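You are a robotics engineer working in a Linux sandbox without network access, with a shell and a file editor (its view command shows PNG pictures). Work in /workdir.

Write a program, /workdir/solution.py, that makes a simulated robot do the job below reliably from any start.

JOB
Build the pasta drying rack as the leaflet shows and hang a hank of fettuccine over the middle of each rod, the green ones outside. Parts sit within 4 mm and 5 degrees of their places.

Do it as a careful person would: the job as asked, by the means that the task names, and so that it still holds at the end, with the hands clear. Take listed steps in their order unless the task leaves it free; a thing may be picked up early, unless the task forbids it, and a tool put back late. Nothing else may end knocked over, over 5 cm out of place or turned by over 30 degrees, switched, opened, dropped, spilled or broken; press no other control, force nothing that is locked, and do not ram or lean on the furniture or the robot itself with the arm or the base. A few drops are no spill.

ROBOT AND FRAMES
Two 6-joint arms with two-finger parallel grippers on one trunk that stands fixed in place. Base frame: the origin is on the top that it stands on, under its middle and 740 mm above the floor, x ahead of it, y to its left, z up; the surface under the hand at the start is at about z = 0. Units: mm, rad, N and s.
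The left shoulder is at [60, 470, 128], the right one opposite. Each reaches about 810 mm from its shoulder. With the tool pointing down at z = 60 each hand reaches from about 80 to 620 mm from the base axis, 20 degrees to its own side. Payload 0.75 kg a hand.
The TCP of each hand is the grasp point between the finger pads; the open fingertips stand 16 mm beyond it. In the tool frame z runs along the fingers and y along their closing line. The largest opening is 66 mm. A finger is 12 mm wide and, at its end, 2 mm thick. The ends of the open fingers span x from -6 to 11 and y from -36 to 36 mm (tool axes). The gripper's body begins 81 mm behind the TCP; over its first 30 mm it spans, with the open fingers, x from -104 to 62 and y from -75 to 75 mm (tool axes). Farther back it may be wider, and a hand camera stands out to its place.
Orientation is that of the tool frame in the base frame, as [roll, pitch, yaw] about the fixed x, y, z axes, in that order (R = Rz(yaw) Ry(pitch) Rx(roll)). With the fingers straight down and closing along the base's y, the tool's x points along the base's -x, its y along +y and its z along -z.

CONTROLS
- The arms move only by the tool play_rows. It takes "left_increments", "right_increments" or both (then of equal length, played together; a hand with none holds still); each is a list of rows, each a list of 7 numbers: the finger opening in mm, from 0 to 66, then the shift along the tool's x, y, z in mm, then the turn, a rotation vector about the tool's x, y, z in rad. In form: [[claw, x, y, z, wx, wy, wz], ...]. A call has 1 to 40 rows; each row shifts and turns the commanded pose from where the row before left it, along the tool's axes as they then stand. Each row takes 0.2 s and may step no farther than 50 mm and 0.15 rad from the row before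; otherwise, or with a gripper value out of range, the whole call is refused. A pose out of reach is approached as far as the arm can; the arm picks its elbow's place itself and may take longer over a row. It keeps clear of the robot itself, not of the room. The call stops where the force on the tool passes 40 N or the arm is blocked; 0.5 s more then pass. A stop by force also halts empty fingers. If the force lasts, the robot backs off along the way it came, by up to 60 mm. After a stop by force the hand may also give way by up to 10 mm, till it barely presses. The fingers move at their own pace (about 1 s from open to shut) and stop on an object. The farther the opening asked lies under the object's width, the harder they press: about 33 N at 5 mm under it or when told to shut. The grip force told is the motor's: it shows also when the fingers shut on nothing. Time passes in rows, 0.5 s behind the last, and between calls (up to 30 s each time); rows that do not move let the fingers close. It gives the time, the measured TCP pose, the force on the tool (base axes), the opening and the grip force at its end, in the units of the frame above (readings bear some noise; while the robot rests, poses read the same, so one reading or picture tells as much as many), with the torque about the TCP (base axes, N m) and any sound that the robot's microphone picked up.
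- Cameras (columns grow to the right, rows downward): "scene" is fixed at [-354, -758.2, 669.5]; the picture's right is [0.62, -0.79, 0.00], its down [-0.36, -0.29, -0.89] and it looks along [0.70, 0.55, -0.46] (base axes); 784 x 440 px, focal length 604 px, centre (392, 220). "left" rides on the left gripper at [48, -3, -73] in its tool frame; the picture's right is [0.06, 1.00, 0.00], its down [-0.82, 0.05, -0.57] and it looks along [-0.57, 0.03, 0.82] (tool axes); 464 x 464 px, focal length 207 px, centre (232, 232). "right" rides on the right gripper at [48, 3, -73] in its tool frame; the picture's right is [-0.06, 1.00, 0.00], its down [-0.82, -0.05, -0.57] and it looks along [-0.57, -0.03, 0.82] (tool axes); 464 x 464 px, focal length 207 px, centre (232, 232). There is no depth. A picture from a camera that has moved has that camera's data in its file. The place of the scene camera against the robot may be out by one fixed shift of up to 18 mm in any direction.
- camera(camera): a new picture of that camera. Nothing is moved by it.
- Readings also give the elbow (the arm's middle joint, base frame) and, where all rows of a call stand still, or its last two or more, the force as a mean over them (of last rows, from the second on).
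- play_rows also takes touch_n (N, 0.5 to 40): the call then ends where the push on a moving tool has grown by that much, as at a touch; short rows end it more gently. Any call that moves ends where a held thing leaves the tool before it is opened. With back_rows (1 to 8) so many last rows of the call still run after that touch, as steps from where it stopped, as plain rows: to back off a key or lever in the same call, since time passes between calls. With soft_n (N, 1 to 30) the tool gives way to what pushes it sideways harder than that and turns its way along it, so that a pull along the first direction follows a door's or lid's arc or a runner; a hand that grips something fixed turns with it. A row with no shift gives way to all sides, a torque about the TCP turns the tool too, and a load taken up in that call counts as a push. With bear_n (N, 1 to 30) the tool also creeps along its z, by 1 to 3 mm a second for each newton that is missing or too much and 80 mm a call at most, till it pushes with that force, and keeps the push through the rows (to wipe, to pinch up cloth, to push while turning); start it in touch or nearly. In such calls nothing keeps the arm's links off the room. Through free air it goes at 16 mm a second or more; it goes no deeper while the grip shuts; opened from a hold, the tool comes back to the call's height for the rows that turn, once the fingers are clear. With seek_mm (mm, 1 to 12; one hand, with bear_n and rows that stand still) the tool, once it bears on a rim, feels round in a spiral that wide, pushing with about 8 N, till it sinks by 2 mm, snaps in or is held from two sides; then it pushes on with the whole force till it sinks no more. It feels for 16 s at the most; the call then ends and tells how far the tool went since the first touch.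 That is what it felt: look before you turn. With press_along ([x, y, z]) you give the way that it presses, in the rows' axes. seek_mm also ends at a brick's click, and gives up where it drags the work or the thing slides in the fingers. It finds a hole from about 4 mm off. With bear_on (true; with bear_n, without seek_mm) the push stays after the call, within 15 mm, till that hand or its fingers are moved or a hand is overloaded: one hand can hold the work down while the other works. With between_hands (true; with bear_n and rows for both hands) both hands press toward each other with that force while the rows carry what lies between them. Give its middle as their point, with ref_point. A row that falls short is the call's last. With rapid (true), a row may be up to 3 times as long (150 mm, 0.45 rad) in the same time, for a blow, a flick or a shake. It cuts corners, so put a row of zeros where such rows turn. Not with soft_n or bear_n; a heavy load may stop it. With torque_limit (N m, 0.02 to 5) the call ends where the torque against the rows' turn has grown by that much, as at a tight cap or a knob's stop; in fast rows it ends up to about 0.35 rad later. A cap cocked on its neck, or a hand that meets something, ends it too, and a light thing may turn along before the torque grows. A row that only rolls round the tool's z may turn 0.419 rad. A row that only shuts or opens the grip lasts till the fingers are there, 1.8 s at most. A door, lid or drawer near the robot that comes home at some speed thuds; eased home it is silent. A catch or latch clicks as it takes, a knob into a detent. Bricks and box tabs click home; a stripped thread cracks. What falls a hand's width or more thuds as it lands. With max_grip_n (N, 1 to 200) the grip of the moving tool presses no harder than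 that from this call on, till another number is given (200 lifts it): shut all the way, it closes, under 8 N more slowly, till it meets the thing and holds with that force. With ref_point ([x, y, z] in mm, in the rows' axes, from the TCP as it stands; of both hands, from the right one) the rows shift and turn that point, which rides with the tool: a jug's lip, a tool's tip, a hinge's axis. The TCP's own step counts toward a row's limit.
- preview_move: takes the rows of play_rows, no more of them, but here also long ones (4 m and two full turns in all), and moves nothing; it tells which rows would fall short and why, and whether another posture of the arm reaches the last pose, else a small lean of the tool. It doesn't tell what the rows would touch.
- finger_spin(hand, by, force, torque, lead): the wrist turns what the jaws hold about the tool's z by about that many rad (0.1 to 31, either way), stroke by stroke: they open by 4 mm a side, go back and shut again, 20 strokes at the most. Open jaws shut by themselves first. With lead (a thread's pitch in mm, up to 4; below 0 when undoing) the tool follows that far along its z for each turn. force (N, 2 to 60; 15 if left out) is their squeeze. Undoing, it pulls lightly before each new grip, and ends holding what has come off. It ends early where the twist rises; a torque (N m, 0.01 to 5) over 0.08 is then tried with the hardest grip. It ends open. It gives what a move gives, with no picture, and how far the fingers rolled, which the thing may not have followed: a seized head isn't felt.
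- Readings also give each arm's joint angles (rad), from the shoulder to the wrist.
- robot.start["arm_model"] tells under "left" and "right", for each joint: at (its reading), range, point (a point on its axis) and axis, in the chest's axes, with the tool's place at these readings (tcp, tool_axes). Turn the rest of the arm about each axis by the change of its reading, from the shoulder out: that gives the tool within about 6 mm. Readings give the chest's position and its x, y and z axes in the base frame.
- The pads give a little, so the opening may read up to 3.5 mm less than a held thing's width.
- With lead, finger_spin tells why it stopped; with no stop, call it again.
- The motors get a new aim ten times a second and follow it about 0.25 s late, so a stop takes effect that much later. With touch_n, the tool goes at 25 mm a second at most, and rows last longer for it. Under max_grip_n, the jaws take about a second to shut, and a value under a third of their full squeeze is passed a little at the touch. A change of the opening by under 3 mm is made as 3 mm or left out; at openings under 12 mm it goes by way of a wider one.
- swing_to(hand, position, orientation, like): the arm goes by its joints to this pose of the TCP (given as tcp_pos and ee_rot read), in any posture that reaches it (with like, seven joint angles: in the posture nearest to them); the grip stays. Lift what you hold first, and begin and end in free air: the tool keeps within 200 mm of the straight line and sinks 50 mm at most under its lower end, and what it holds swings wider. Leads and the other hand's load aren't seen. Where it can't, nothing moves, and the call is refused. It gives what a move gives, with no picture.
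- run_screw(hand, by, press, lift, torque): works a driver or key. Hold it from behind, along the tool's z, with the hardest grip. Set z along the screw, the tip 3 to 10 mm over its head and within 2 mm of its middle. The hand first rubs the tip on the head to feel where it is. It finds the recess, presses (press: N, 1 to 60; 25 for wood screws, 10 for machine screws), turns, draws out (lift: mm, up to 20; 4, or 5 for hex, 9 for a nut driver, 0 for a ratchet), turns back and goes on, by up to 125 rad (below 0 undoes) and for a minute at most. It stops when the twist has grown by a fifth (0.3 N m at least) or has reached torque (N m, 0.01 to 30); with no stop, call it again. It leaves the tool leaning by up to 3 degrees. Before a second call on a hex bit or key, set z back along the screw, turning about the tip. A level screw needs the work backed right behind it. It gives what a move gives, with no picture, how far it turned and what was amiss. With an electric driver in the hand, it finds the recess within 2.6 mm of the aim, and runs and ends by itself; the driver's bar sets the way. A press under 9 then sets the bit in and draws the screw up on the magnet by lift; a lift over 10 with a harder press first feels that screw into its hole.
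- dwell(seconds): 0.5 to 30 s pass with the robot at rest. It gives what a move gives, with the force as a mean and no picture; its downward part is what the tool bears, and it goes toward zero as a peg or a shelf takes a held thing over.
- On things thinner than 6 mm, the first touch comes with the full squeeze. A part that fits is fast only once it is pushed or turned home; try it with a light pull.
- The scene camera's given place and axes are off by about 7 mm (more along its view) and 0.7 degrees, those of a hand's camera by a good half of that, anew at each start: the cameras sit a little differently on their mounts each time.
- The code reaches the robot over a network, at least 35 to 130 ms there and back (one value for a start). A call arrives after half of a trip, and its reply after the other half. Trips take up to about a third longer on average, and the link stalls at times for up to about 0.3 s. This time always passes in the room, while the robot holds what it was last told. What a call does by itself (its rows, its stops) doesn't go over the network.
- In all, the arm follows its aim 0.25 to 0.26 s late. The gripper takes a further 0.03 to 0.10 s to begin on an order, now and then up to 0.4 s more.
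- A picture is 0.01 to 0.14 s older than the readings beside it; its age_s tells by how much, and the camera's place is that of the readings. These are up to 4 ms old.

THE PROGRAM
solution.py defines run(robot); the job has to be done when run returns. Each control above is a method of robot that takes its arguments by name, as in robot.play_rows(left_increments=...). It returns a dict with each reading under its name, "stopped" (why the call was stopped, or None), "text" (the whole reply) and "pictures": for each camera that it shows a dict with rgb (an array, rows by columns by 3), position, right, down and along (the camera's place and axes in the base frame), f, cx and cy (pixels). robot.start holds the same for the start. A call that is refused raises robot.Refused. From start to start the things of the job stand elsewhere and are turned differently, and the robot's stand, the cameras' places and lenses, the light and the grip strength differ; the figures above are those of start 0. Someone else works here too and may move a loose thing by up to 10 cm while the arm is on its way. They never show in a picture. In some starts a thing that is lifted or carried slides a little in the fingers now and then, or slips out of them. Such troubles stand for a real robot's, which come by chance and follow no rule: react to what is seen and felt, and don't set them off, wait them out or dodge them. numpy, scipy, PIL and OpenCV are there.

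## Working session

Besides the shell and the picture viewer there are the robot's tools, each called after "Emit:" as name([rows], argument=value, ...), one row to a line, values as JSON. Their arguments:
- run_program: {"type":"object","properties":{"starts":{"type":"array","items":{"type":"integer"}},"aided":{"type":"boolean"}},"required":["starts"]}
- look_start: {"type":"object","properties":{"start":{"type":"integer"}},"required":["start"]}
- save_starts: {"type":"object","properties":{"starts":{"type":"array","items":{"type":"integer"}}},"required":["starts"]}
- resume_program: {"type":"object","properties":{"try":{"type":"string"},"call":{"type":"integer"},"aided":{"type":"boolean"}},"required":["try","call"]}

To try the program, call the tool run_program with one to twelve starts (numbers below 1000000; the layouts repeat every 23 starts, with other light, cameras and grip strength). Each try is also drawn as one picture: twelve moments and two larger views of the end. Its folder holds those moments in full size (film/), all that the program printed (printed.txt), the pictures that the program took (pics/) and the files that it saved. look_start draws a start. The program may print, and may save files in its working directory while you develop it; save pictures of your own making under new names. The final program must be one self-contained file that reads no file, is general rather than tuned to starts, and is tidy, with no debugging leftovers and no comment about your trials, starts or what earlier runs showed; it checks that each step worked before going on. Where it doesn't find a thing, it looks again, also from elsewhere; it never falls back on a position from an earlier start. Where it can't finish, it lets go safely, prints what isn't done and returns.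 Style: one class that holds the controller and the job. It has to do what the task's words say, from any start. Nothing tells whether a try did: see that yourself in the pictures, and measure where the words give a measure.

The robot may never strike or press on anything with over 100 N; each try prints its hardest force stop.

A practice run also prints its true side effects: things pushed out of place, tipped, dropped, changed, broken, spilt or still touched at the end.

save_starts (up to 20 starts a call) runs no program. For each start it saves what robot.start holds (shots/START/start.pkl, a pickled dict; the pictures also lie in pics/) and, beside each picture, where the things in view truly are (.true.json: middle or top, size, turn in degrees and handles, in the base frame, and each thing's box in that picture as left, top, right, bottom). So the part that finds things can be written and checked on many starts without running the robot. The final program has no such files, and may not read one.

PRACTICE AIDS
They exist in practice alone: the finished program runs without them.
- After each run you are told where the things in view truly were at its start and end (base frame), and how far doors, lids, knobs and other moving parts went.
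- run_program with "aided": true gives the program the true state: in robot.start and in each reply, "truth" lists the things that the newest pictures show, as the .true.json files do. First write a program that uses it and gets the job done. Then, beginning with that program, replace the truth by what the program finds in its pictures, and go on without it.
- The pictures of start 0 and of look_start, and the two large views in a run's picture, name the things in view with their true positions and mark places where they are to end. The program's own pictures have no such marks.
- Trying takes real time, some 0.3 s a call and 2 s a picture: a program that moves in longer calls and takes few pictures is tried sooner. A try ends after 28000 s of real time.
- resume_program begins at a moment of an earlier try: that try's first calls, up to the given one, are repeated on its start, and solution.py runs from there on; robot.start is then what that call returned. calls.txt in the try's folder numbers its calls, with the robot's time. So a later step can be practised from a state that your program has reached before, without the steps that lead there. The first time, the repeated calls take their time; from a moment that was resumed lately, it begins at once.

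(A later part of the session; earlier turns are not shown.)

```bash
cd /workdir && cat src/g_job.py
```

```text
    # ------------------------------------------------------------ picking up

    @staticmethod
    def confirm(part, least):
        """Makes sure that the last picture showed a part where it was expected."""
        if part.quality is not None and part.quality < least - 0.08 * part.failures:
            part.lost = True
            part.failures += 1
            raise Trouble(f"the {part.kind} is not where it was")

    def pick(self, stance):
        hand, part, grip, lift = stance.hand, stance.part, stance.grip, stance.part.lift
        part.bad_grips.append((hand, grip))
        self.make_way(hand, stance.postures)
        hand.claw, hand.grip = grip.opening, grip
        self.go(hand, stance.postures[1])
        self.look(hand)
        self.confirm(part, 0.5)
        self.glide(hand, self.where(part) @ grip.tool @ shift(-22 * Z))
        self.look(hand)
        self.confirm(part, 0.5)
        self.settle(hand, self.where(part) @ grip.tool, 1.5)
        self.set_fingers(hand, 0.0, max_grip_n=FITS[part.kind].grip)
        if not self.grips(hand):
            part.lost = True
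            raise Trouble(f"the fingers have missed the {part.kind}")
        T = self.where(part)
        self.reset(part, T, spread(T, 1.2, 0.8, 2, 2), hand)
        self.glide(hand, shift(lift * Z) @ self.tool(hand), 12)
        part.bad_grips.pop()
        self.look(hand)

    def fetch(self, seat):
        """Picks up a part for a seat, in a grip that suits the seat or else a stop on the way."""
        parts, solids = self.candidates(seat.kind)
        picks = self.picks(parts)
        places = self.places(self.choices(seat.kind), seat, solids)
        plan = self.cheapest(picks, places) or self.detour(picks, seat, solids)
        if plan is None:
            picks = self.picks(parts, makeshifts=True)
            plan = self.detour(picks, seat, solids) or self.any_stop(picks, seat.kind, solids)
        if plan is None:
            for part in parts:
                part.lost = True
            raise Trouble(f"no grip takes a {seat.kind} to its place")
        self.pick(plan.pick)

    # ------------------------------------------------------------ putting in place

    def aim(self, place, height):
        """The pose of a part on its way into its seat."""
        return over(place.seat.kind, self.seat_pose(place.seat), height, place.swing)

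    def carry(self, hand, T, pace=14.0, free=True, points=None):
        """Glides with the load to pose T; gives how far its tips, or other points that matter more,
        are then from there, in the axes of T."""
        points = FITS[hand.load.kind].tips if points is None else points
        hand.focus = points.mean(0)
        self.glide(hand, T @ inverse(hand.load.pose), pace, free)
        return apply(inverse(T) @ self.where(hand.load), points) - points

    def look_both(self, hand, watched):
        self.look(hand)
        if watched:
            self.look(self.other(hand))

    def bring(self, place):
        """Carries the part over its seat."""
        self.make_way(place.hand, place.postures)
        self.go(place.hand, place.postures[2])
        self.look(place.hand)
        for support in place.seat.supports:
            self.confirm(support.part, 0.6)

    def watch(self, place):
        """Turns the other hand's camera on a seat, for a hank across its rod; tells whether it has a view."""
        hand, other, fit, T = place.hand, self.other(place.hand), FITS[place.seat.kind], self.seat_pose(place.seat)
        if place.seat.kind.endswith("hank"):
            beside = T[:3, 0] * (1 if T[:3, 0] @ self.tool(hand)[:3, 2] > 0 else -1)
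            targets = apply(T, np.array([60 * Z])) + 50 * beside
        else:
            mouth = apply(T, fit.tips) + fit.depth * Z
            targets, beside = np.vstack([mouth + 4 * Z, mouth + 30 * Z]), self.camera(hand)[:3, 3] - mouth[0]
        q = self.viewpoint(other, targets, self.swept_balls(hand, place.postures, place.grip.opening), beside)
        other.claw = 66.0
        if q is None or not self.travel(other, q):
            return False
        self.look(other)
        return True

    def hover(self, place, T, watched):
        self.carry(place.hand, T)
        self.look_both(place.hand, watched)
        for support in place.seat.supports:
            self.confirm(support.part, 0.5)

    def enter_straight(self, place, watched, attempt):
        """Lines the part up just over its seat and lowers it; tells whether it has entered."""
        hand, fit = place.hand, FITS[place.seat.kind]
        aside = shift(self.random.normal(size=3) * [1, 1, 0] * fit.play * (attempt > 2))
        self.hover(place, self.aim(place, fit.depth + 12), watched)
        for height in (6, 4, 3, 2.5, 2):
            miss = self.carry(hand, aside @ self.aim(place, fit.depth + height))
            if norm(miss[:, :2], axis=1).max() < fit.play and height < 5:
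                break
        return self.carry(hand, aside @ self.aim(place, fit.depth - 7), 6, free=False)[:, 2].max() < 3.3

    def enter_tilted(self, place, watched, attempt):
        """A post fits too tightly to be aimed in. So it is tilted, set down with its low corner inside
        the hole, slid into the hole's corner and stood upright. Tells whether it has entered."""
        hand, fit = place.hand, FITS["post"]

        def tilted(way, angle, aside, height):
            foot = self.aim(place, fit.depth + height) @ shift(fit.tips[0] + aside * way)
            return foot @ motion(np.r_[0 * Z, np.cross(Z, way) * angle * DEG]) @ shift(-fit.tips[0])

        def effort(way):
            q = solve(hand.shoulder, tilted(way, 7, 0, 10) @ inverse(hand.load.pose))
            return np.inf if q is None else strain(q) + 0.3 * attempt * self.random.random()

        way = min((rot_z(turn * DEG)[:, 0] for turn in (45, 135, 225, 315)), key=effort)
        self.hover(place, tilted(way, 7, -3.5, 12), watched)
        for height in (7, 6, 5):
            if norm(self.carry(hand, tilted(way, 7, -3.5, height))[0, :2]) < 1.2:
                break
        for step in ((7, -3.5, -3), (7, 5, -4), (3, 4, -7)):
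            self.carry(hand, tilted(way, *step), 6, free=False)
        return self.carry(hand, tilted(way, 0, 1.5, -9), 6, free=False)[0, 2] < 4.5

    def off_middle(self, place):
        """How far along its rod, or along the rack, a held part is from its aim."""
        pivot = apply(self.where(place.hand.load), FITS[place.seat.kind].pivot)
        return abs(apply(inverse(self.seat_pose(place.seat)), pivot)[0])

    def centre(self, place, heights, tolerance):
        """Corrects a loose-fitting part's place along the rack, once at each height at the most."""
        for height in heights:
            self.carry(place.hand, self.aim(place, height), points=FITS[place.seat.kind].pivot[None])
            if self.off_middle(place) < tolerance:
                break

    def ease_home(self, place, start, watched, short=3.0):
        """Lowers a part that has entered its seat, centring a loose-fitting one by sight;
        tells whether it has come within `short` of its end."""
        hand, fit = place.hand, FITS[place.seat.kind]
        end, loose = place.grip.drop + fit.end, fit.play > 1
        for height in np.linspace(start, end + 4, int(start / 30) + 2)[1:]:
            self.carry(hand, self.aim(place, height), free=False)
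        if loose:
            self.look_both(hand, watched)
            self.centre(place, end + np.array([3.5, 3, 2.5, 2]), 0.6)
        self.carry(hand, self.aim(place, end), 8, free=False)
        self.jostle()
        self.look_both(hand, watched)
        above = apply(self.where(hand.load), fit.tips) - apply(self.aim(place, max(end, 0)), fit.tips)
        if above[:, 2].max() >= short:
            return False
        if loose and self.off_middle(place) > 1.2:
            self.centre(place, [end + 0.5] * 4, 0.8)
        return True

    def lower(self, place):
        """Lowers the part into its seat; where it lands beside the opening, it is lifted and lined up again.
        The other camera helps, with a rod only at the second try; tells whether it has.
        A rod that sticks in its notches a second time is left to sink by itself."""
        fit, watched, rod = FITS[place.seat.kind], False, place.seat.kind == "rod"
        enter = self.enter_tilted if place.seat.kind == "post" else self.enter_straight
        for attempt in range(6):
            if attempt == rod:
                watched = self.watch(place)
            short = 7 if rod and attempt else 3
            if enter(place, watched, attempt) and self.ease_home(place, fit.depth - 7, watched, short):
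                return watched
            self.jostle()
        raise Trouble(f"the {place.seat.kind} does not go into its place")

    def release(self, hand, T, ground):
        """Opens the hand, takes the part to rest at pose T, and backs off."""
        part = hand.load
        self.set_fingers(hand, hand.grip.opening)
        self.reset(part, T, spread(T, 2, 2, 1.5, 2), ground=ground)
        self.glide(hand, self.tool(hand) @ shift(-BACK_OFF * Z))

    def leave_seated(self, hand, seat, watched):
        part = hand.load
        self.release(hand, self.seat_pose(seat), self.base)
        self.lodge(part, seat, seat is self.target)
        self.jostle()
        self.look_both(hand, watched)
        self.confirm(part, 0.5)

    def insert(self, place):
        part = place.hand.load
        part.pose = part.pose @ inverse(place.twin)
        self.transform(part.slot, adjoint(place.twin), 0)
        self.bring(place)
        self.leave_seated(place.hand, place.seat, self.lower(place))

    def adjust(self, seat):
        """Grips a seated part that is off its place and slides it there, if a hand can reach it."""
        seat.part.lift = 4
        stance = min(self.picks([seat.part]), key=lambda stance: stance.cost + self.crowding(stance), default=None)
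        if stance and np.isfinite(stance.crowding):
            self.target = seat
            self.pick(stance)
            stance.seat, stance.swing = seat, np.zeros(2)
            watched = self.watch(stance)
            self.ease_home(stance, 6, watched)
            self.leave_seated(stance.hand, seat, watched)

    def set_down(self, place):
        hand = place.hand
        self.make_way(hand, place.postures)
        self.go(hand, place.postures[2])
        self.look(hand)
        for height in (12, 4, -2):
            self.carry(hand, shift(height * Z) @ place.pose, 10, free=height > 0)
        self.release(hand, place.pose, self.ground_at(place.pose))
        self.look(hand)

    def as_held(self, hand):
        """The stance in which a hand really holds its load."""
        grip = Record(**{**vars(hand.grip), "tool": inverse(hand.load.pose), "least": -1.5})
        return Record(hand=hand, grip=grip, pose=self.where(hand.load), cost=0, crowding=0)

    def deliver(self, hand, seat):
        """Takes a hand's load to its seat, or to a stop if the grip does not suit the seat."""
        held, solids = self.as_held(hand), self.solids(but=[hand.load])
        places = self.places([(hand, held.grip)], seat, solids)
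        plan = self.cheapest([held], places) or self.detour([held], seat, solids)
        if plan is None:
            self.put_aside(hand)
        elif plan.place.seat:
            self.insert(plan.place)
        else:
            self.set_down(plan.place)

    def put_aside(self, hand):
        """Sets a hand's load down on any free spot."""
        plan = self.any_stop([self.as_held(hand)], hand.load.kind, self.solids(but=[hand.load]))
        if plan is None:
            raise Trouble(f"there is no place to set the {hand.load.kind} down")
        self.set_down(plan.place)

    def let_down(self, hand):
        """Lowers a load that has no free spot onto whatever lies under it, and lets go."""
        gap, T = self.clearance_now(hand), self.tool(hand)
        while (q := solve(hand.shoulder, shift(-3 * Z) @ T)) is not None and gap(q) > 0:
            T = shift(-3 * Z) @ T
        self.glide(hand, T, 10, free=False)
        self.release(hand, self.where(hand.load), None)

    # ------------------------------------------------------------ checking and going on

    def error_of(self, seat):
        """How far a part is from its place, as seen from the base and from the parts under it.
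        A degree counts as 0.65 mm."""
        goal, home, T = self.seat_pose(seat), self.base.pose @ seat.home, self.where(seat.part)
        error = apply(inverse(goal), T[:3, 3])
        if FITS[seat.kind].play > 1:
            error[0] = abs(error[0]) + abs(apply(inverse(goal), home[:3, 3])[0])
        return max(norm(error), 0.65 * turn_between(seat.kind, goal, T) / DEG)

    def bears_part(self, seat):
        return any(other.part and support is seat for other in self.seats() for support in other.supports)

    def sits_well(self, seat):
        return self.error_of(seat) < (3.1 if self.bears_part(seat) else 2.6)

    def inspect(self, hand, seats):
        """Looks at seated parts from two sides, and has the first that sits badly put right."""
        views, middle = [], np.mean([self.seat_pose(seat)[:3, 3] for seat in seats], axis=0)
        for _ in range(2):
            self.overlook(hand, middle, 170, views, self.base.pose[:3, 0])
        for seat in seats:
            if self.sits_well(seat) or seat.redone == 3:
                seat.part.checked = True
                continue
            seat.redone += 1
            across = apply(inverse(self.seat_pose(seat)), self.where(seat.part)[:3, 3])[1:]
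            slid = seat.kind == "rod" and norm(across) < 2 and seat.redone < 3
            if seat.kind.endswith("hank") or self.bears_part(seat) or slid:
                self.adjust(seat)
            else:
                seat.part.seat = seat.part = None
            return

    def due_for_inspection(self):
        """The parts of the finished steps that are not yet checked, and with them all that may have slid since."""
        finished = sum(takewhile(lambda step: all(seat.part for seat in step), self.steps), [])
        if all(seat.part.checked for seat in finished):
            return []
        return [seat for seat in finished if not seat.part.checked or FITS[seat.kind].play > 1]

    def open_seats(self):
        """The seats that are left in the first step that isn't done."""
        return next(filter(None, ([seat for seat in step if seat.part is None] for step in self.steps)), [])

    def advance(self):
        """Does the next thing that the job needs; tells whether it is complete."""
        loaded = next((hand for hand in self.hands if hand.load), None)
        for part in self.parts:
            part.lost = part.lost or (part.doubts > (0 if part.kind == "leaflet" else 2) and not part.holder)
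        lost = [part for part in self.parts
                if part.lost and part.searches < 4 and (not loaded or part is self.base or part.seat)]
        seats, due = self.open_seats(), self.due_for_inspection()
        if lost:
            self.find(max(lost, key=lambda part: part.shape.girth))
        elif loaded and (loaded.load.doubts >= 5 or not any(seat is self.target for seat in seats)):
            self.put_aside(loaded)
        elif loaded:
            self.deliver(loaded, self.target)
            if self.target.part and not self.sits_well(self.target):
                self.inspect(loaded, [self.target])
        elif due:
            self.inspect(min(self.hands, key=lambda hand: norm(hand.shoulder - self.base.pose[:3, 3])), due)
        elif seats:
            if not any(seat is self.target for seat in seats):
                self.target = self.choose_seat(seats)
            self.fetch(self.target)
        return not (lost or loaded or due or seats)

    def recover(self):
        """After trouble: finds out what the hands still hold, and takes them out of the work."""
        self.floor = 0.0
        for hand in self.hands:
            part = hand.load
            if part:
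                self.read(self.robot.dwell(seconds=1.0))
                if not self.grips(hand):
                    self.reset(part, self.where(part), self.leeway(part))
                    part.lost = True
            if not hand.load and not hand.claw:
                self.set_fingers(hand, hand.grip.opening)
            self.withdraw(hand, self.tool(hand)[2, 3] + 40)
        self.jostle()

    def attempt(self, action, *arguments):
        """Runs a step and gives its result, or prints why it failed and gives None."""
        try:
            return action(*arguments) or False
        except (Trouble, self.robot.Refused, np.linalg.LinAlgError) as trouble:
            print(f"Trouble: {trouble}")
            return None

    def work(self):
        """Works through the steps for as long as there is headway."""
        most = 0
        while self.patience > 0:
            complete = self.attempt(self.advance)
            if complete:
                return
            if complete is None:
                self.attempt(self.recover)
            filled = sum(seat.part is not None for seat in self.seats())
            most, self.patience = max(most, filled), PATIENCE if filled > most else self.patience - 1

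    def free_hand(self, hand):
        """Has a hand set its load down safely, if it still holds one."""
        for action in (self.put_aside, self.put_aside, self.put_aside, self.let_down):
            if hand.load and self.attempt(action, hand) is None:
                self.attempt(self.recover)

    def report(self):
        """Prints what is not done, if anything."""
        left = [] if self.steps else ["the parts were not found, and nothing has been built"]
        for seat in self.seats():
            if seat.part is None:
                left.append(f"a {seat.kind} is not placed")
            elif seat.part.lost:
                left.append(f"a {seat.kind} is no longer seen in its place")
            elif self.error_of(seat) >= 4:
                left.append(f"a {seat.kind} is not quite in its place")
        print("Not done: " + "; ".join(left) + "." if left else "The rack is built and the pasta hangs on it.")

    def run(self):
        if any(self.attempt(self.survey, missing) is not None for missing in (2, 2, 3, 3)):
            self.work()
        for hand in self.hands:
            self.free_hand(hand)
        for hand in self.hands:
            self.attempt(self.park, hand)
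        self.report()
```

```bash
cd /workdir && cat src/c_xsearch.py src/c_vision.py
```

```text
# ---------------------------------------------------------------- searching

# Each colour as a line in the plane of (log red/green, log green/blue), along which light moves it.
TINTS = {"wood": [(0.07, 0.36), (0.33, 0.53), (0.55, 1.0)], "red": [(0.24, 0.17), (0.56, 0.55)],
         "yellow": [(0.02, 0.45), (0.18, 0.68), (0.42, 1.15)], "leaf": [(-0.15, 0.65), (0.02, 0.92)],
         "green": [(-0.2, 0.45), (-0.04, 0.15)], "blue": [(-0.3, -0.27), (-0.03, -0.04)],
         "white": [(0.02, 0.04), (0.12, 0.22)]}


def outline(tint, half, rests, flips=(np.eye(3),), middle=0.0):
    """What the search knows of a thing: its colour, the cuboid round it, the (turn, height) in which it can
    rest, and the turns that map the cuboid, but not the thing, onto itself."""
    half = np.array(half, float)
    points, along, faces = [], [], []
    for a, b, c in ((0, 1, 2), (1, 2, 0), (2, 0, 1)):
        count = int(np.clip(half[a] / 12, 1, 7))
        for t in (np.arange(count) + 0.5) / count * 2 - 1:
            for u, v in ((1, 1), (1, -1), (-1, 1), (-1, -1)):
                axis = np.eye(3)
                points.append((t * axis[a] + u * axis[b] + v * axis[c]) * half)
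                along.append(axis[a])
                faces.append([u * axis[b], v * axis[c]])
    inner = np.stack(np.meshgrid(*[np.linspace(-0.8, 0.8, int(np.clip(h / 20, 2, 5))) * h if h > 20 else [0]
                                   for h in half]), -1).reshape(-1, 3)
    return Record(tint=tint, half=half, rests=rests, flips=flips, points=np.array(points) + middle * Z,
                  along=np.array(along), faces=np.array(faces), inner=inner + middle * Z)


SURE = 0.97
LEVEL = np.eye(3)
HANK_RESTS = [(LEVEL, 55), (rot_x(np.pi / 2), 12), (rot_y(np.pi / 2), 25)]
OUTLINES = {
    "base": outline("pale", (125, 75, 12), [(LEVEL, 12)]),
    "rod tray": outline("green", (134, 124, 4.5), [(LEVEL, 11)], middle=-6.5),
    "pasta tray": outline("blue", (124, 124, 4.5), [(LEVEL, 12)], middle=-7.5),
    "leaflet": outline("white", (210, 0.5, 153), [(rot_x(-30 * DEG), 133)]),
    "post": outline("wood", (11, 11, 95), [(LEVEL, 97), (rot_x(np.pi / 2), 11)], (LEVEL, rot_x(np.pi))),
    "bar": outline("red", (12, 98, 13), [(LEVEL, 13), (rot_x(np.pi / 2), 98)],
                   [rot_y(a * np.pi / 2) for a in range(4)]),
    "rod": outline("pale", (121, 5, 5), [(LEVEL, 9)]),
    "yellow hank": outline("yellow", (25, 10, 53), HANK_RESTS, (LEVEL, rot_x(np.pi))),
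    "green hank": outline("leaf", (25, 10, 53), HANK_RESTS, (LEVEL, rot_x(np.pi)))}


def tint_map(view, tint):
    """How well each pixel has the tint. "Pale" is wood that is brighter than the table;
    it turns yellow where it is overexposed."""
    grid = np.stack(np.meshgrid(*[np.arange(-0.6, 1.6, 0.02)] * 2, indexing="ij"), -1)
    near = {name: np.exp(-norm(grid[:, :, None] - np.vstack([np.linspace(a, b, 12) for a, b in zip(line, line[1:])]),
                               axis=-1).min(-1) / 0.025) for name, line in TINTS.items()}
    level = np.log(cv2.GaussianBlur(view.image, (0, 0), 0.8) + 8)
    cell = np.clip(np.rint((0.6 - np.diff(level, axis=2)) / 0.02), 0, len(grid) - 1).astype(int)
    light = level[..., 1] - np.median(level[view.depth > 0, 1]) - 0.05

    def share(name):
        return (near[name] / (sum(near.values()) + np.exp(-8)))[cell[..., 0], cell[..., 1]]

    if tint == "pale":
        found = (share("wood") + share("yellow") * (view.image[..., 0] > 245)) * np.clip(light / 0.5, 0, 1)
    else:
        found = share(tint) * (np.clip(light / 0.2, 0, 1) if tint == "white" else 1)
    return (found * (view.depth > 0)).astype(np.float32)


def corners_of(lo, hi):
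    return np.stack(np.meshgrid(*zip(lo, hi)), -1).reshape(-1, 3)


def unexplained(view, solids):
    """Zero on the narrow boxes of the (boxes, pose) solids, and along the edges of the broad ones."""
    mask = np.ones(view.depth.shape, np.float32)
    for boxes, T in solids:
        for lo, hi in boxes:
            corners = apply(inverse(view.eye.pose) @ T, corners_of(lo, hi))
            if corners[:, 2].min() > 5:
                pixels = np.rint(project(view, corners)).astype(np.int32)
                cv2.polylines(mask, pixels[[(a, a | b) for a in range(8) for b in (1, 2, 4)], :], False, 0, 3)
                if np.median(hi - lo) < 55:
                    cv2.fillConvexPoly(mask, cv2.convexHull(pixels), 0)
    return mask


def clues(view, kind, solids, tint=None, faint=0.17):
    """The maps by which the search scores a view: the tint, its slopes and the edges that are not faint."""
    mask, tint = unexplained(view, solids), tint_map(view, tint or OUTLINES[kind].tint)
    rim = cv2.erode(mask * (view.depth > 0), np.ones((3, 3)))
    slopes = [cv2.Sobel(tint, -1, *order, scale=2.5 / 8) * rim for order in ((1, 0), (0, 1))]
    edges = np.clip(view.maps[0].astype(np.float32) - faint, 0, 0.2) * 2.5 * rim
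    scales = [Record(slopes=np.array([cv2.GaussianBlur(m, (0, 0), blur) * blur for m in slopes], np.float16),
                     edges=np.array([cv2.GaussianBlur(m, (0, 0), 0.8 * blur) * blur for m in edges], np.float16))
              for blur in (4.0, 1.5)]
    return Record(view=view, tint=cv2.GaussianBlur(tint * mask, (0, 0), 1.5), scales=scales,
                  weight=0.4 + 0.6 * mask, back=inverse(view.eye.pose))


def in_batches(score):
    """Has a function score many poses a few at a time, which bounds the memory that it takes."""
    def batched(kind, sights, poses, *more):
        return np.concatenate([score(kind, sights, poses[i:i + 1000], *more) for i in range(0, len(poses), 1000)])
    return batched


@in_batches
def tint_score(kind, sights, poses):
    """How much of a thing's inside has its tint, for each of many poses."""
    total, count = 0, 0.35 * len(OUTLINES[kind].inner)
    for sight in sights:
        M = (sight.back @ poses).astype(np.float32)
        points = OUTLINES[kind].inner.astype(np.float32) @ M[:, :3, :3].transpose(0, 2, 1) + M[:, None, :3, 3]
        seen = in_view(sight.view, points)
        total = total + (seen * lookup(sight.view, sight.tint, project(sight.view, points))).sum(1)
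        count = count + seen.sum(1)
    return total / count


@in_batches
def outline_score(kind, sights, poses, scale):
    """How well a thing's outline lies on edges that have its tint inside, for each of many poses."""
    form = OUTLINES[kind]
    total, count = 0, 0.25 * len(form.points)
    for sight in sights:
        view, maps, M = sight.view, sight.scales[scale], sight.back @ poses
        R, p = M[:, :3, :3].transpose(0, 2, 1), M[:, None, :3, 3]
        eye = -(p @ M[:, :3, :3])[:, 0]
        facing = np.einsum("nfi,ki->knf", form.faces, eye) > np.einsum("nfi,ni->nf", form.faces, form.points)
        k, n = np.nonzero(facing[..., 0] != facing[..., 1])
        points, along = (form.points @ R + p)[k, n], (form.along @ R)[k, n]
        seen = in_view(view, points)
        k, points, along = k[seen], points[seen], along[seen]
        pixels = project(view, points)
        normals = unit(project(view, points + along) - pixels)[:, ::-1] * [-1, 1]
        normals *= np.sign((normals * (project(view, p[k, 0]) - pixels)).sum(1))[:, None]
        inward = (lookup(view, maps.slopes, pixels, slice(None)).T * normals).sum(1)
        evidence = 2 * lookup(view, maps.edges, pixels, direction_bins(normals)) + inward
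        total = total + np.bincount(k, evidence, len(M))
        count = count + np.bincount(k, lookup(view, sight.weight, pixels), len(M))
    return total / count + 0.4 * tint_score(kind, sights, poses)


def motions(twists):
    T = np.tile(np.eye(4), (len(twists), 1, 1))
    T[:, :3, :3], T[:, :3, 3] = Rotation.from_rotvec(twists[:, 3:]).as_matrix(), twists[:, :3]
    return T


def heights_under(points, solids, ceiling, margin):
    """The height, at each point of the table, of the solids within the margin that stay under the ceiling."""
    tops = [apply(T, corners_of(lo - margin * (1 - abs(T[2, :3])), hi + margin * (1 - abs(T[2, :3]))))
            for boxes, T in solids for lo, hi in boxes]
    relief = np.zeros((1000, 1000), np.float32)
    for corners in sorted(tops, key=lambda corners: corners[:, 2].max()):
        if corners[:, 2].max() < ceiling:
            cv2.fillConvexPoly(relief, cv2.convexHull((corners[:, :2] / 2 + 500).astype(np.int32)), corners[:, 2].max())
    cells = np.clip(points / 2 + 500, 0, 999).astype(np.int16)
    return relief[cells[..., 1], cells[..., 0]]


def resting_poses(kind, rest, middle, reach, solids, random, count=60000):
    """Random poses within `reach` of a place, in which a thing's long axis rests on the table and the solids."""
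    turn, height = rest
    half = OUTLINES[kind].half
    at = np.c_[middle[:2] + random.uniform(-1, 1, (count, 2)) * reach, np.full(count, height)]
    poses = motions(np.c_[at, np.outer(random.uniform(-np.pi, np.pi, count), Z)]) @ pose(turn)
    axis, stations = poses[:, :3, half.argmax()], np.linspace(-1, 1, 12) * half.max()
    spine = at[:, None, :2] + axis[:, None, :2] * stations[:, None]
    under = np.vstack([heights_under(some, solids, ceiling, half.min() / 2)
                       for ceiling, some in zip((10, 45, 250), np.split(spine, 3))])
    lift, slope = np.zeros((2, count))
    for a, b in product(range(6), range(6, 12)):
        rise = (under[:, b] - under[:, a]) / (stations[b] - stations[a])
        there = under[:, a] - rise * stations[a]
        lift, slope = np.maximum(there, lift), np.where(there > lift, rise, slope)
    tilts = Rotation.from_rotvec(np.cross(axis, Z) * np.arctan(slope)[:, None]).as_matrix()
    poses[:, :3, :3] = tilts @ poses[:, :3, :3]
    poses[:, 2, 3] += lift
    return poses


def aslant(kind, poses, random):
    """The poses tilted and raised at random, as if the thing lay on something unknown."""
    slant = random.random((len(poses), 1))
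    tilt = random.normal(size=(len(poses), 3)) * [1, 1, 0] * slant * 20 / OUTLINES[kind].half.max()
    poses = poses.copy()
    poses[:, :3, :3] = Rotation.from_rotvec(tilt).as_matrix() @ poses[:, :3, :3]
    poses[:, 2, 3] += 40 * slant[:, 0] * random.random(len(poses))
    return poses


def leaders(kind, poses, scores, count):
    """The poses with the best scores, but only one for each place and direction."""
    poses = poses[np.argsort(-scores)]
    axis = poses[:, :3, OUTLINES[kind].half.argmax()]
    cells = np.c_[poses[:, :3, 3] // 25, np.rint(4 * axis * np.sign(axis[:, :1] + 1e-9))]
    return poses[np.sort(np.unique(cells, axis=0, return_index=True)[1])[:count]]


def climb(kind, sights, poses, normal, random, count=3):
    """Climbs from the most promising of the poses, if a plane's normal is given only by sliding and
    turning in that plane; gives the best few that differ."""
    half = OUTLINES[kind].half
    steps = np.r_[3 + 0.06 * half, np.minimum(6 / np.maximum(np.roll(half, 1), np.roll(half, 2)), 0.25)]
    poses = poses[np.argsort(-tint_score(kind, sights, poses) - 0.2 * random.random(len(poses)))[:10000]]
    scores = outline_score(kind, sights, poses, 0)
    for stage in range(14):
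        poses = leaders(kind, poses, scores, int(300 * 0.7 ** stage) + 50)
        size = (len(poses), 16, 6)
        twists = random.normal(size=size) * steps * 0.85 ** stage * (random.random(size) < 0.6)
        twists[:, 0] = 0
        if normal is not None:
            up = (normal @ poses[:, :3, :3])[:, None]
            twists[..., :3] -= up * (twists[..., :3] * up).sum(-1, keepdims=True)
            twists[..., 3:] = up * (twists[..., 3:] * up).sum(-1, keepdims=True)
        tries = poses[:, None] @ motions(twists.reshape(-1, 6)).reshape(-1, 16, 4, 4)
        scores = outline_score(kind, sights, tries.reshape(-1, 4, 4), int(stage > 6)).reshape(-1, 16)
        poses, scores = tries[np.arange(len(tries)), scores.argmax(1)], scores.max(1)
    found = []
    for T in poses[np.argsort(-scores)]:
        if all(norm(T[:3, 3] - U[:3, 3]) > 8 or abs(T[:3, half.argmax()] @ U[:3, half.argmax()]) < 0.98 for U in found):
            found.append(T)
    return found[:count]


def refine(kind, sights, T, solids):
    """Fits a thing's model to all the views at once, and tells how well they bear it out."""
    floor = np.diag(np.repeat([0.7, 0.01], 3) ** 2)
    for level in (3.0, 1.5, 0.6):
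        doubt = np.diag(np.repeat([level, level / 70], 3) ** 2)
        fits = [fit for s in sights if (fit := fit_edges(s.view, MODELS[kind], s.back @ T, doubt,
                                                        [(boxes, s.back @ U) for boxes, U in solids]))]
        information, evidence = np.linalg.inv(4 * doubt), np.zeros(6)
        for fit in fits:
            damping = np.linalg.inv(np.eye(6) + fit.information @ floor)
            information, evidence = information + damping @ fit.information, evidence + damping @ fit.evidence
        T = T @ motion(np.linalg.solve(information, evidence))
    quality = sum(fit.quality * fit.count for fit in fits) / (sum(fit.count for fit in fits) + 8)
    return Record(pose=T, quality=quality, support=sum((fit.agree - 0.55).sum() for fit in fits),
                  merit=quality + 0.4 * min(outline_score(kind, sights, T[None], 1)[0], 1))


def edge_score(kind, sights, T):
    """How well the edges of a thing's model lie on edges."""
    total = 0
    for sight in sights:
        points, along, _ = edge_samples(sight.view, MODELS[kind], sight.back @ T, spacing=3.0)
        pixels, normals, _ = pixel_frames(sight.view, sight.back @ T, points, along)
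        total += (lookup(sight.view, sight.view.maps[0], pixels, direction_bins(normals)) - 0.2).sum()
    return total


def slides(kind, T, step):
    """Poses along a thing's long axis."""
    return [T @ shift(by * np.eye(3)[OUTLINES[kind].half.argmax()]) for by in np.arange(-90, 91, step)]


def nearest_twin(kind, T, like):
    return min((T @ twin for twin in twins(kind)), key=lambda U: norm(twist_between(like, U)[3:]))


def search_between_pads(kind, view, last, pads, random):
    """The best pose for a part that has slid and turned between the fingers' pads."""
    def slid(twist):
        return pads @ motion(twist) @ inverse(pads) @ last

    sights, size = [clues(view, kind, [])], np.array([20, 0, 20, 0, 0.45, 0])
    twists = random.normal(size=(2500, 6)) * size
    for stage in range(3):
        best = np.array(sorted(twists, key=lambda twist: -edge_score(kind, sights, slid(twist)))[:12])
        twists = np.vstack([best, np.repeat(best, 40, 0) + random.normal(size=(480, 6)) * size * 0.2 * 0.5 ** stage])
    turned = max((refine(kind, sights, slid(twist), []) for twist in best), key=lambda fit: fit.support)
    return max((refine(kind, sights, T, []) for T in slides(kind, turned.pose, 5)), key=lambda fit: fit.quality)


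def search(kind, views, solids, last, reach, random, seated=()):
    """The best pose for a thing within `reach` of its last one. That one and the `seated` ones have the benefit
    of the doubt. A post that lies catches the light, and has to be told from the grain of the base."""
    form = OUTLINES[kind]
    upright = [clues(view, kind, solids) for view in views]
    lying = [clues(view, kind, solids, "pale", 0.3) for view in views] if kind == "post" else upright

    def verify(T, benefit):
        sights = upright if abs(T[2, 2]) > 0.7 else lying
        fit = max((refine(kind, sights, T @ pose(R), solids) for R in form.flips),
                  key=lambda fit: fit.support * (1 + 0.2 * fit.pose[2, 2]))
        fit.benefit = benefit
        fit.merit += benefit + (T is not last) * 0.4 * min(tint_score(kind, sights, fit.pose[None])[0] / 0.1 - 1, 0)
        return fit

    likely, starts = [last, *seated], []
    for T in seated:
        along_seat = [T @ shift(by * X) for by in range(-60, 61, 4)]
        likely += sorted(along_seat, key=lambda U: -edge_score(kind, upright, U))[:3]
    for rest in form.rests if reach else ():
        poses = resting_poses(kind, rest, last[:3, 3], reach, solids if kind in FITS else [], random)
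        starts += climb(kind, lying if rest[1] < 30 else upright, poses, Z, random, 8)
        if kind in FITS and rest[1] < 30:
            starts += climb(kind, lying, aslant(kind, poses, random), None, random, 8)
    best = max([verify(T, 0.1) for T in likely] + [verify(T, 0) for T in starts], key=lambda fit: fit.merit)
    slid = verify(max(slides(kind, best.pose, 1.5), key=lambda T: edge_score(kind, upright, T)), best.benefit)
    return slid if slid.merit > best.merit + 0.02 else best


def search_tray(kind, view, near, random):
    """The best pose for a tray in one view from a camera whose own pose is but roughly known,
    turned so that its parts fit best."""
    sights = [clues(view, kind, [])]
    part_sights = {name: [clues(view, name, [])] for name in dict(KITS[kind])}
    level, starts = resting_poses(kind, OUTLINES[kind].rests[0], near, 220, [], random), []
    for _ in range(3):
        starts += climb(kind, sights, shift(-10 * Z) @ aslant(kind, level, random), None, random, 2)
    fits = [refine(kind, sights, T @ pose(rot_z(turn * np.pi / 2)), []) for T in starts for turn in range(4)]
    for fit in fits:
        fit.kind = kind
        fit.kit = np.mean([refine(name, part_sights[name], fit.pose @ shift(at), []).merit for name, at in KITS[kind]])
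        fit.merit *= tilt_of(fit.pose) < 12 * DEG
    return max(fits, key=lambda fit: fit.merit + fit.kit)


def search_leaflet(views, solids, near, reach, random):
    """The best pose for the leaflet, which faces the robot. Lines in its print pass for edges,
    so its outline alone decides."""
    sights = [clues(view, "leaflet", solids) for view in views]
    poses = resting_poses("leaflet", OUTLINES["leaflet"].rests[0], near, reach + 100, [], random)
    best = climb("leaflet", sights, poses[poses[:, 0, 1] > 0.7], Z, random)[0]
    fit = refine("leaflet", sights, best, solids)
    fit.merit = fit.quality * outline_score("leaflet", sights, fit.pose[None], 0)[0] / 1.5
    return fit


# ---------------------------------------------------------------- pictures

FINGER_EDGES = np.array([[[-5.6, 0.6, 12], [-26.0, 6.3, -46]],
                         [[6.4, 2.4, 14], [14.1, 20.4, -26]],
                         [[5.0, 0.15, 16], [-2.0, 0.15, 16]]])
FINGER_HULLS = (np.array([[6.4, 0, 16], [-4.5, 0, 16], [6.4, 2.6, 16], [17, 28, -44], [26, 6, -44],
                          [-29, 6.8, -54], [-29, 29, -54], [26, 7, -60]]),
                np.array([[x, y, z] for x, z in ((25, -41), (30, -49), (22, -66), (-24, -58), (-20, -80))
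                          for y in (8.5, 29)]))


def camera_pose(picture):
    axes = Rotation.from_matrix(np.array([picture["right"], picture["down"], picture["along"]]).T)
    return pose(axes.as_matrix(), picture["position"])


def project(view, points):
    return points[..., :2] / np.maximum(points[..., 2:], 5) * view.f + view.centre


def make_view(picture):
    """A picture with what the edge search needs: edge strength by direction, at two scales."""
    image = cv2.GaussianBlur(picture["rgb"].astype(np.float32), (0, 0), 0.6)
    maps = []
    for blur, smear in ((0.9, 0.8), (1.2, 2.2)):
        level = np.log(cv2.GaussianBlur(image, (0, 0), blur) + 30)
        gx, gy = cv2.Sobel(level, -1, 1, 0, scale=1 / 8), cv2.Sobel(level, -1, 0, 1, scale=1 / 8)
        xx, xy, yy = (gx * gx).sum(2), (gx * gy).sum(2), (gy * gy).sum(2)
        layers = []
        for c, s in circle(1.0, 0, 180, 12)[:-1]:
            across = np.sqrt(np.maximum(c * c * xx + 2 * c * s * xy + s * s * yy, 0)).astype(np.float32)
            keen = (across ** 2 / (xx + yy + 1e-6)) ** 4
            layers.append(cv2.GaussianBlur(keen * across / (across + 0.025), (0, 0), smear))
        maps.append(np.array([m - 0.5 * cv2.GaussianBlur(m, (0, 0), 4 * smear) for m in layers], np.float16))
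    height, width = image.shape[:2]
    return Record(image=image, maps=maps, f=picture["f"], size=np.array([width, height]),
                  centre=np.array([picture["cx"], picture["cy"]]) - 0.5,
                  depth=np.full((height, width), np.inf, np.float32), fits=[])


def lookup(view, layer, pixels, *index):
    u = np.clip(np.rint(pixels), 0, view.size - 1).astype(int)
    return layer[(*index, u[..., 1], u[..., 0])].astype(np.float32)


def in_view(view, points):
    """Which points (camera axes) lie in the picture and are not behind the robot."""
    pixels = project(view, points)
    inside = (points[..., 2] > 25) & (pixels > 4).all(-1) & (pixels < view.size - 5).all(-1)
    return inside & (points[..., 2] < lookup(view, view.depth, pixels))


def edge_samples(view, shape, M, others=(), spacing=6.0):
    """Points on the visible edges of a shape at pose M in the camera, and their directions."""
    eye = inverse(M)[:3, 3]
    facing = (shape.normals * (eye - shape.ends[:, :1])).sum(-1) > 0
    ends = shape.ends[np.where(shape.smooth, facing[:, 0] != facing[:, 1], facing.any(1))]
    seen = apply(M, ends)
    z = np.maximum(seen[..., 2], 25)
    length = norm(np.diff(seen[..., :2] / z[..., None], axis=1)[:, 0], axis=1) * view.f
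    count = np.where(length > 2.5, np.clip(length / spacing, 1, 60), 0).astype(int)
    edge = np.repeat(np.arange(len(ends)), count)
    t = (np.arange(len(edge)) - np.repeat(np.cumsum(count) - count, count) + 0.5) / count[edge]
    t = t * z[edge, 0] / (t * z[edge, 0] + (1 - t) * z[edge, 1])
    along = ends[edge, 1] - ends[edge, 0]
    points = ends[edge, 0] + along * t[:, None]
    keep = in_view(view, apply(M, points))
    for boxes, pose_in_camera in list(others) + ([] if shape.convex else [(shape.boxes, M)]):
        back = inverse(pose_in_camera)
        keep[keep] = ~hidden(boxes, back[:3, 3], apply(back @ M, points[keep]))
    return points[keep], unit(along[keep]), edge[keep]


def pixel_frames(view, M, points, along):
    """Pixels of edge points, the edges' normals there, and how the pixels follow a twist."""
    seen = apply(M, points)
    pixels = project(view, seen)
    tangent = unit(project(view, apply(M, points + 0.3 * along)) - pixels)
    slope = np.concatenate([np.tile(np.eye(2), (len(seen), 1, 1)), -(seen[:, :2] / seen[:, 2:])[..., None]], 2)
    slope = slope * (view.f / seen[:, 2])[:, None, None] @ M[:3, :3]
    jacobian = np.concatenate([slope, np.cross(points[:, None], slope)], 2)
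    return pixels, np.c_[-tangent[:, 1], tangent[:, 0]], jacobian


def direction_bins(normals):
    return np.rint(np.arctan2(normals[..., 1], normals[..., 0]) / np.pi * 12).astype(int) % 12


def edge_peaks(view, pixels, normals, reach=4):
    """Offsets along the normals at which the colour changes fastest, and how clearly (0 to 1)."""
    offsets = np.arange(-reach - 1, reach + 1.1, 0.5)
    profile = 0
    for aside in range(-2, 3):
        at = (pixels + aside * normals[:, ::-1] * [1, -1])[:, None] + normals[:, None] * offsets[:, None]
        at = at.astype(np.float32)
        profile = profile + cv2.remap(view.image, at[..., 0], at[..., 1], cv2.INTER_LINEAR,
                                      borderMode=cv2.BORDER_REPLICATE) / 5
    slope = norm(profile[:, 2:] - profile[:, :-2], axis=2)
    before, top, after = slope[:, :-2], slope[:, 1:-1], slope[:, 2:]
    clear = np.clip((top - 2.5) / 7, 0, 1) * (top > before) * (top >= after)
    clear *= np.minimum(1, 4 * top / (top.max(1, keepdims=True) + 1e-6))
    fine = 0.25 * (before - after) / np.minimum(before - 2 * top + after, -1e-6)
    return offsets[2:-2] + np.clip(fine, -0.25, 0.25), clear


def rough_fit(view, shape, M, covariance, others):
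    """The twist, among those that the covariance allows, that lays the most edges on edges."""
    values, vectors = np.linalg.eigh(covariance)
    root = vectors * np.sqrt(np.maximum(values, 0))
    points, along, edge = edge_samples(view, shape, M, others, 9.0)
    if len(points) < 6:
        return np.zeros(6)
    pixels, normals, jacobian = pixel_frames(view, M, points, along)
    jacobian = jacobian @ root
    doubt = np.sqrt(np.square(np.einsum("ni,nij->nj", normals, jacobian)).sum(1).mean())
    if doubt < 0.8:
        return np.zeros(6)
    bins = direction_bins(normals)
    weight = np.bincount(edge)[edge] ** -0.3
    weight /= weight.sum()
    random = np.random.default_rng(0)
    tries = np.vstack([np.zeros(6), random.normal(size=(int(np.clip(500 * doubt, 500, 5000)), 6)) * 1.2])
    for stage in range(7):
        layer = view.maps[int(doubt * 0.6 ** stage > 2)]
        score = lookup(view, layer, pixels + np.einsum("nij,kj->kni", jacobian, tries), bins) @ weight
        best = tries[np.argsort(0.004 * np.square(tries).sum(1) - score)[:20]]
        tries = np.vstack([best, np.repeat(best, 25, 0) + random.normal(size=(500, 6)) * 0.45 * 0.65 ** stage])
    return root @ best[0]


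def fit_edges(view, shape, M, covariance, others=()):
    """Fits a shape to a picture, starting from pose M (camera axes) with that covariance.

    Gives the picture's evidence about the pose in information form, how surprising the fitted pose
    is (its squared Mahalanobis distance), and the share of the visible edges that the picture bears out.
    """
    twist = rough_fit(view, shape, M, covariance, others)
    for widths in ((2.0, 1.5), (1.2, 0.9), (0.8, 0.7, 0.7)):
        now = M @ motion(twist)
        points, along, edge = edge_samples(view, shape, now, others)
        if len(points) < 6:
            return None
        pixels, normals, jacobian = pixel_frames(view, now, points, along)
        rows = np.einsum("ni,nij->nj", normals, jacobian)
        offsets, clear = edge_peaks(view, pixels, normals)
        offsets = offsets + (rows @ twist)[:, None]
        count = np.bincount(edge)[edge]
        for width in widths:
            likely = clear * np.exp(-0.5 * np.square((offsets - (rows @ twist)[:, None]) / width))
            total = likely.sum(1) + 1e-9
            weighted = rows.T * (total / (total + 0.25) / (0.1 + 0.03 * count))
            information, evidence = weighted @ rows, weighted @ ((likely * offsets).sum(1) / total)
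            pull = np.linalg.solve(np.eye(6) + information @ covariance, evidence)
            twist = covariance @ pull
    agree = np.minimum(1, 1.5 * likely.max(1))
    return Record(information=information, evidence=evidence, surprise=twist @ pull, count=len(points),
                  quality=np.average(agree, weights=count ** -0.3), points=points, agree=agree,
                  edges=(np.bincount(edge) >= 4).sum())
```

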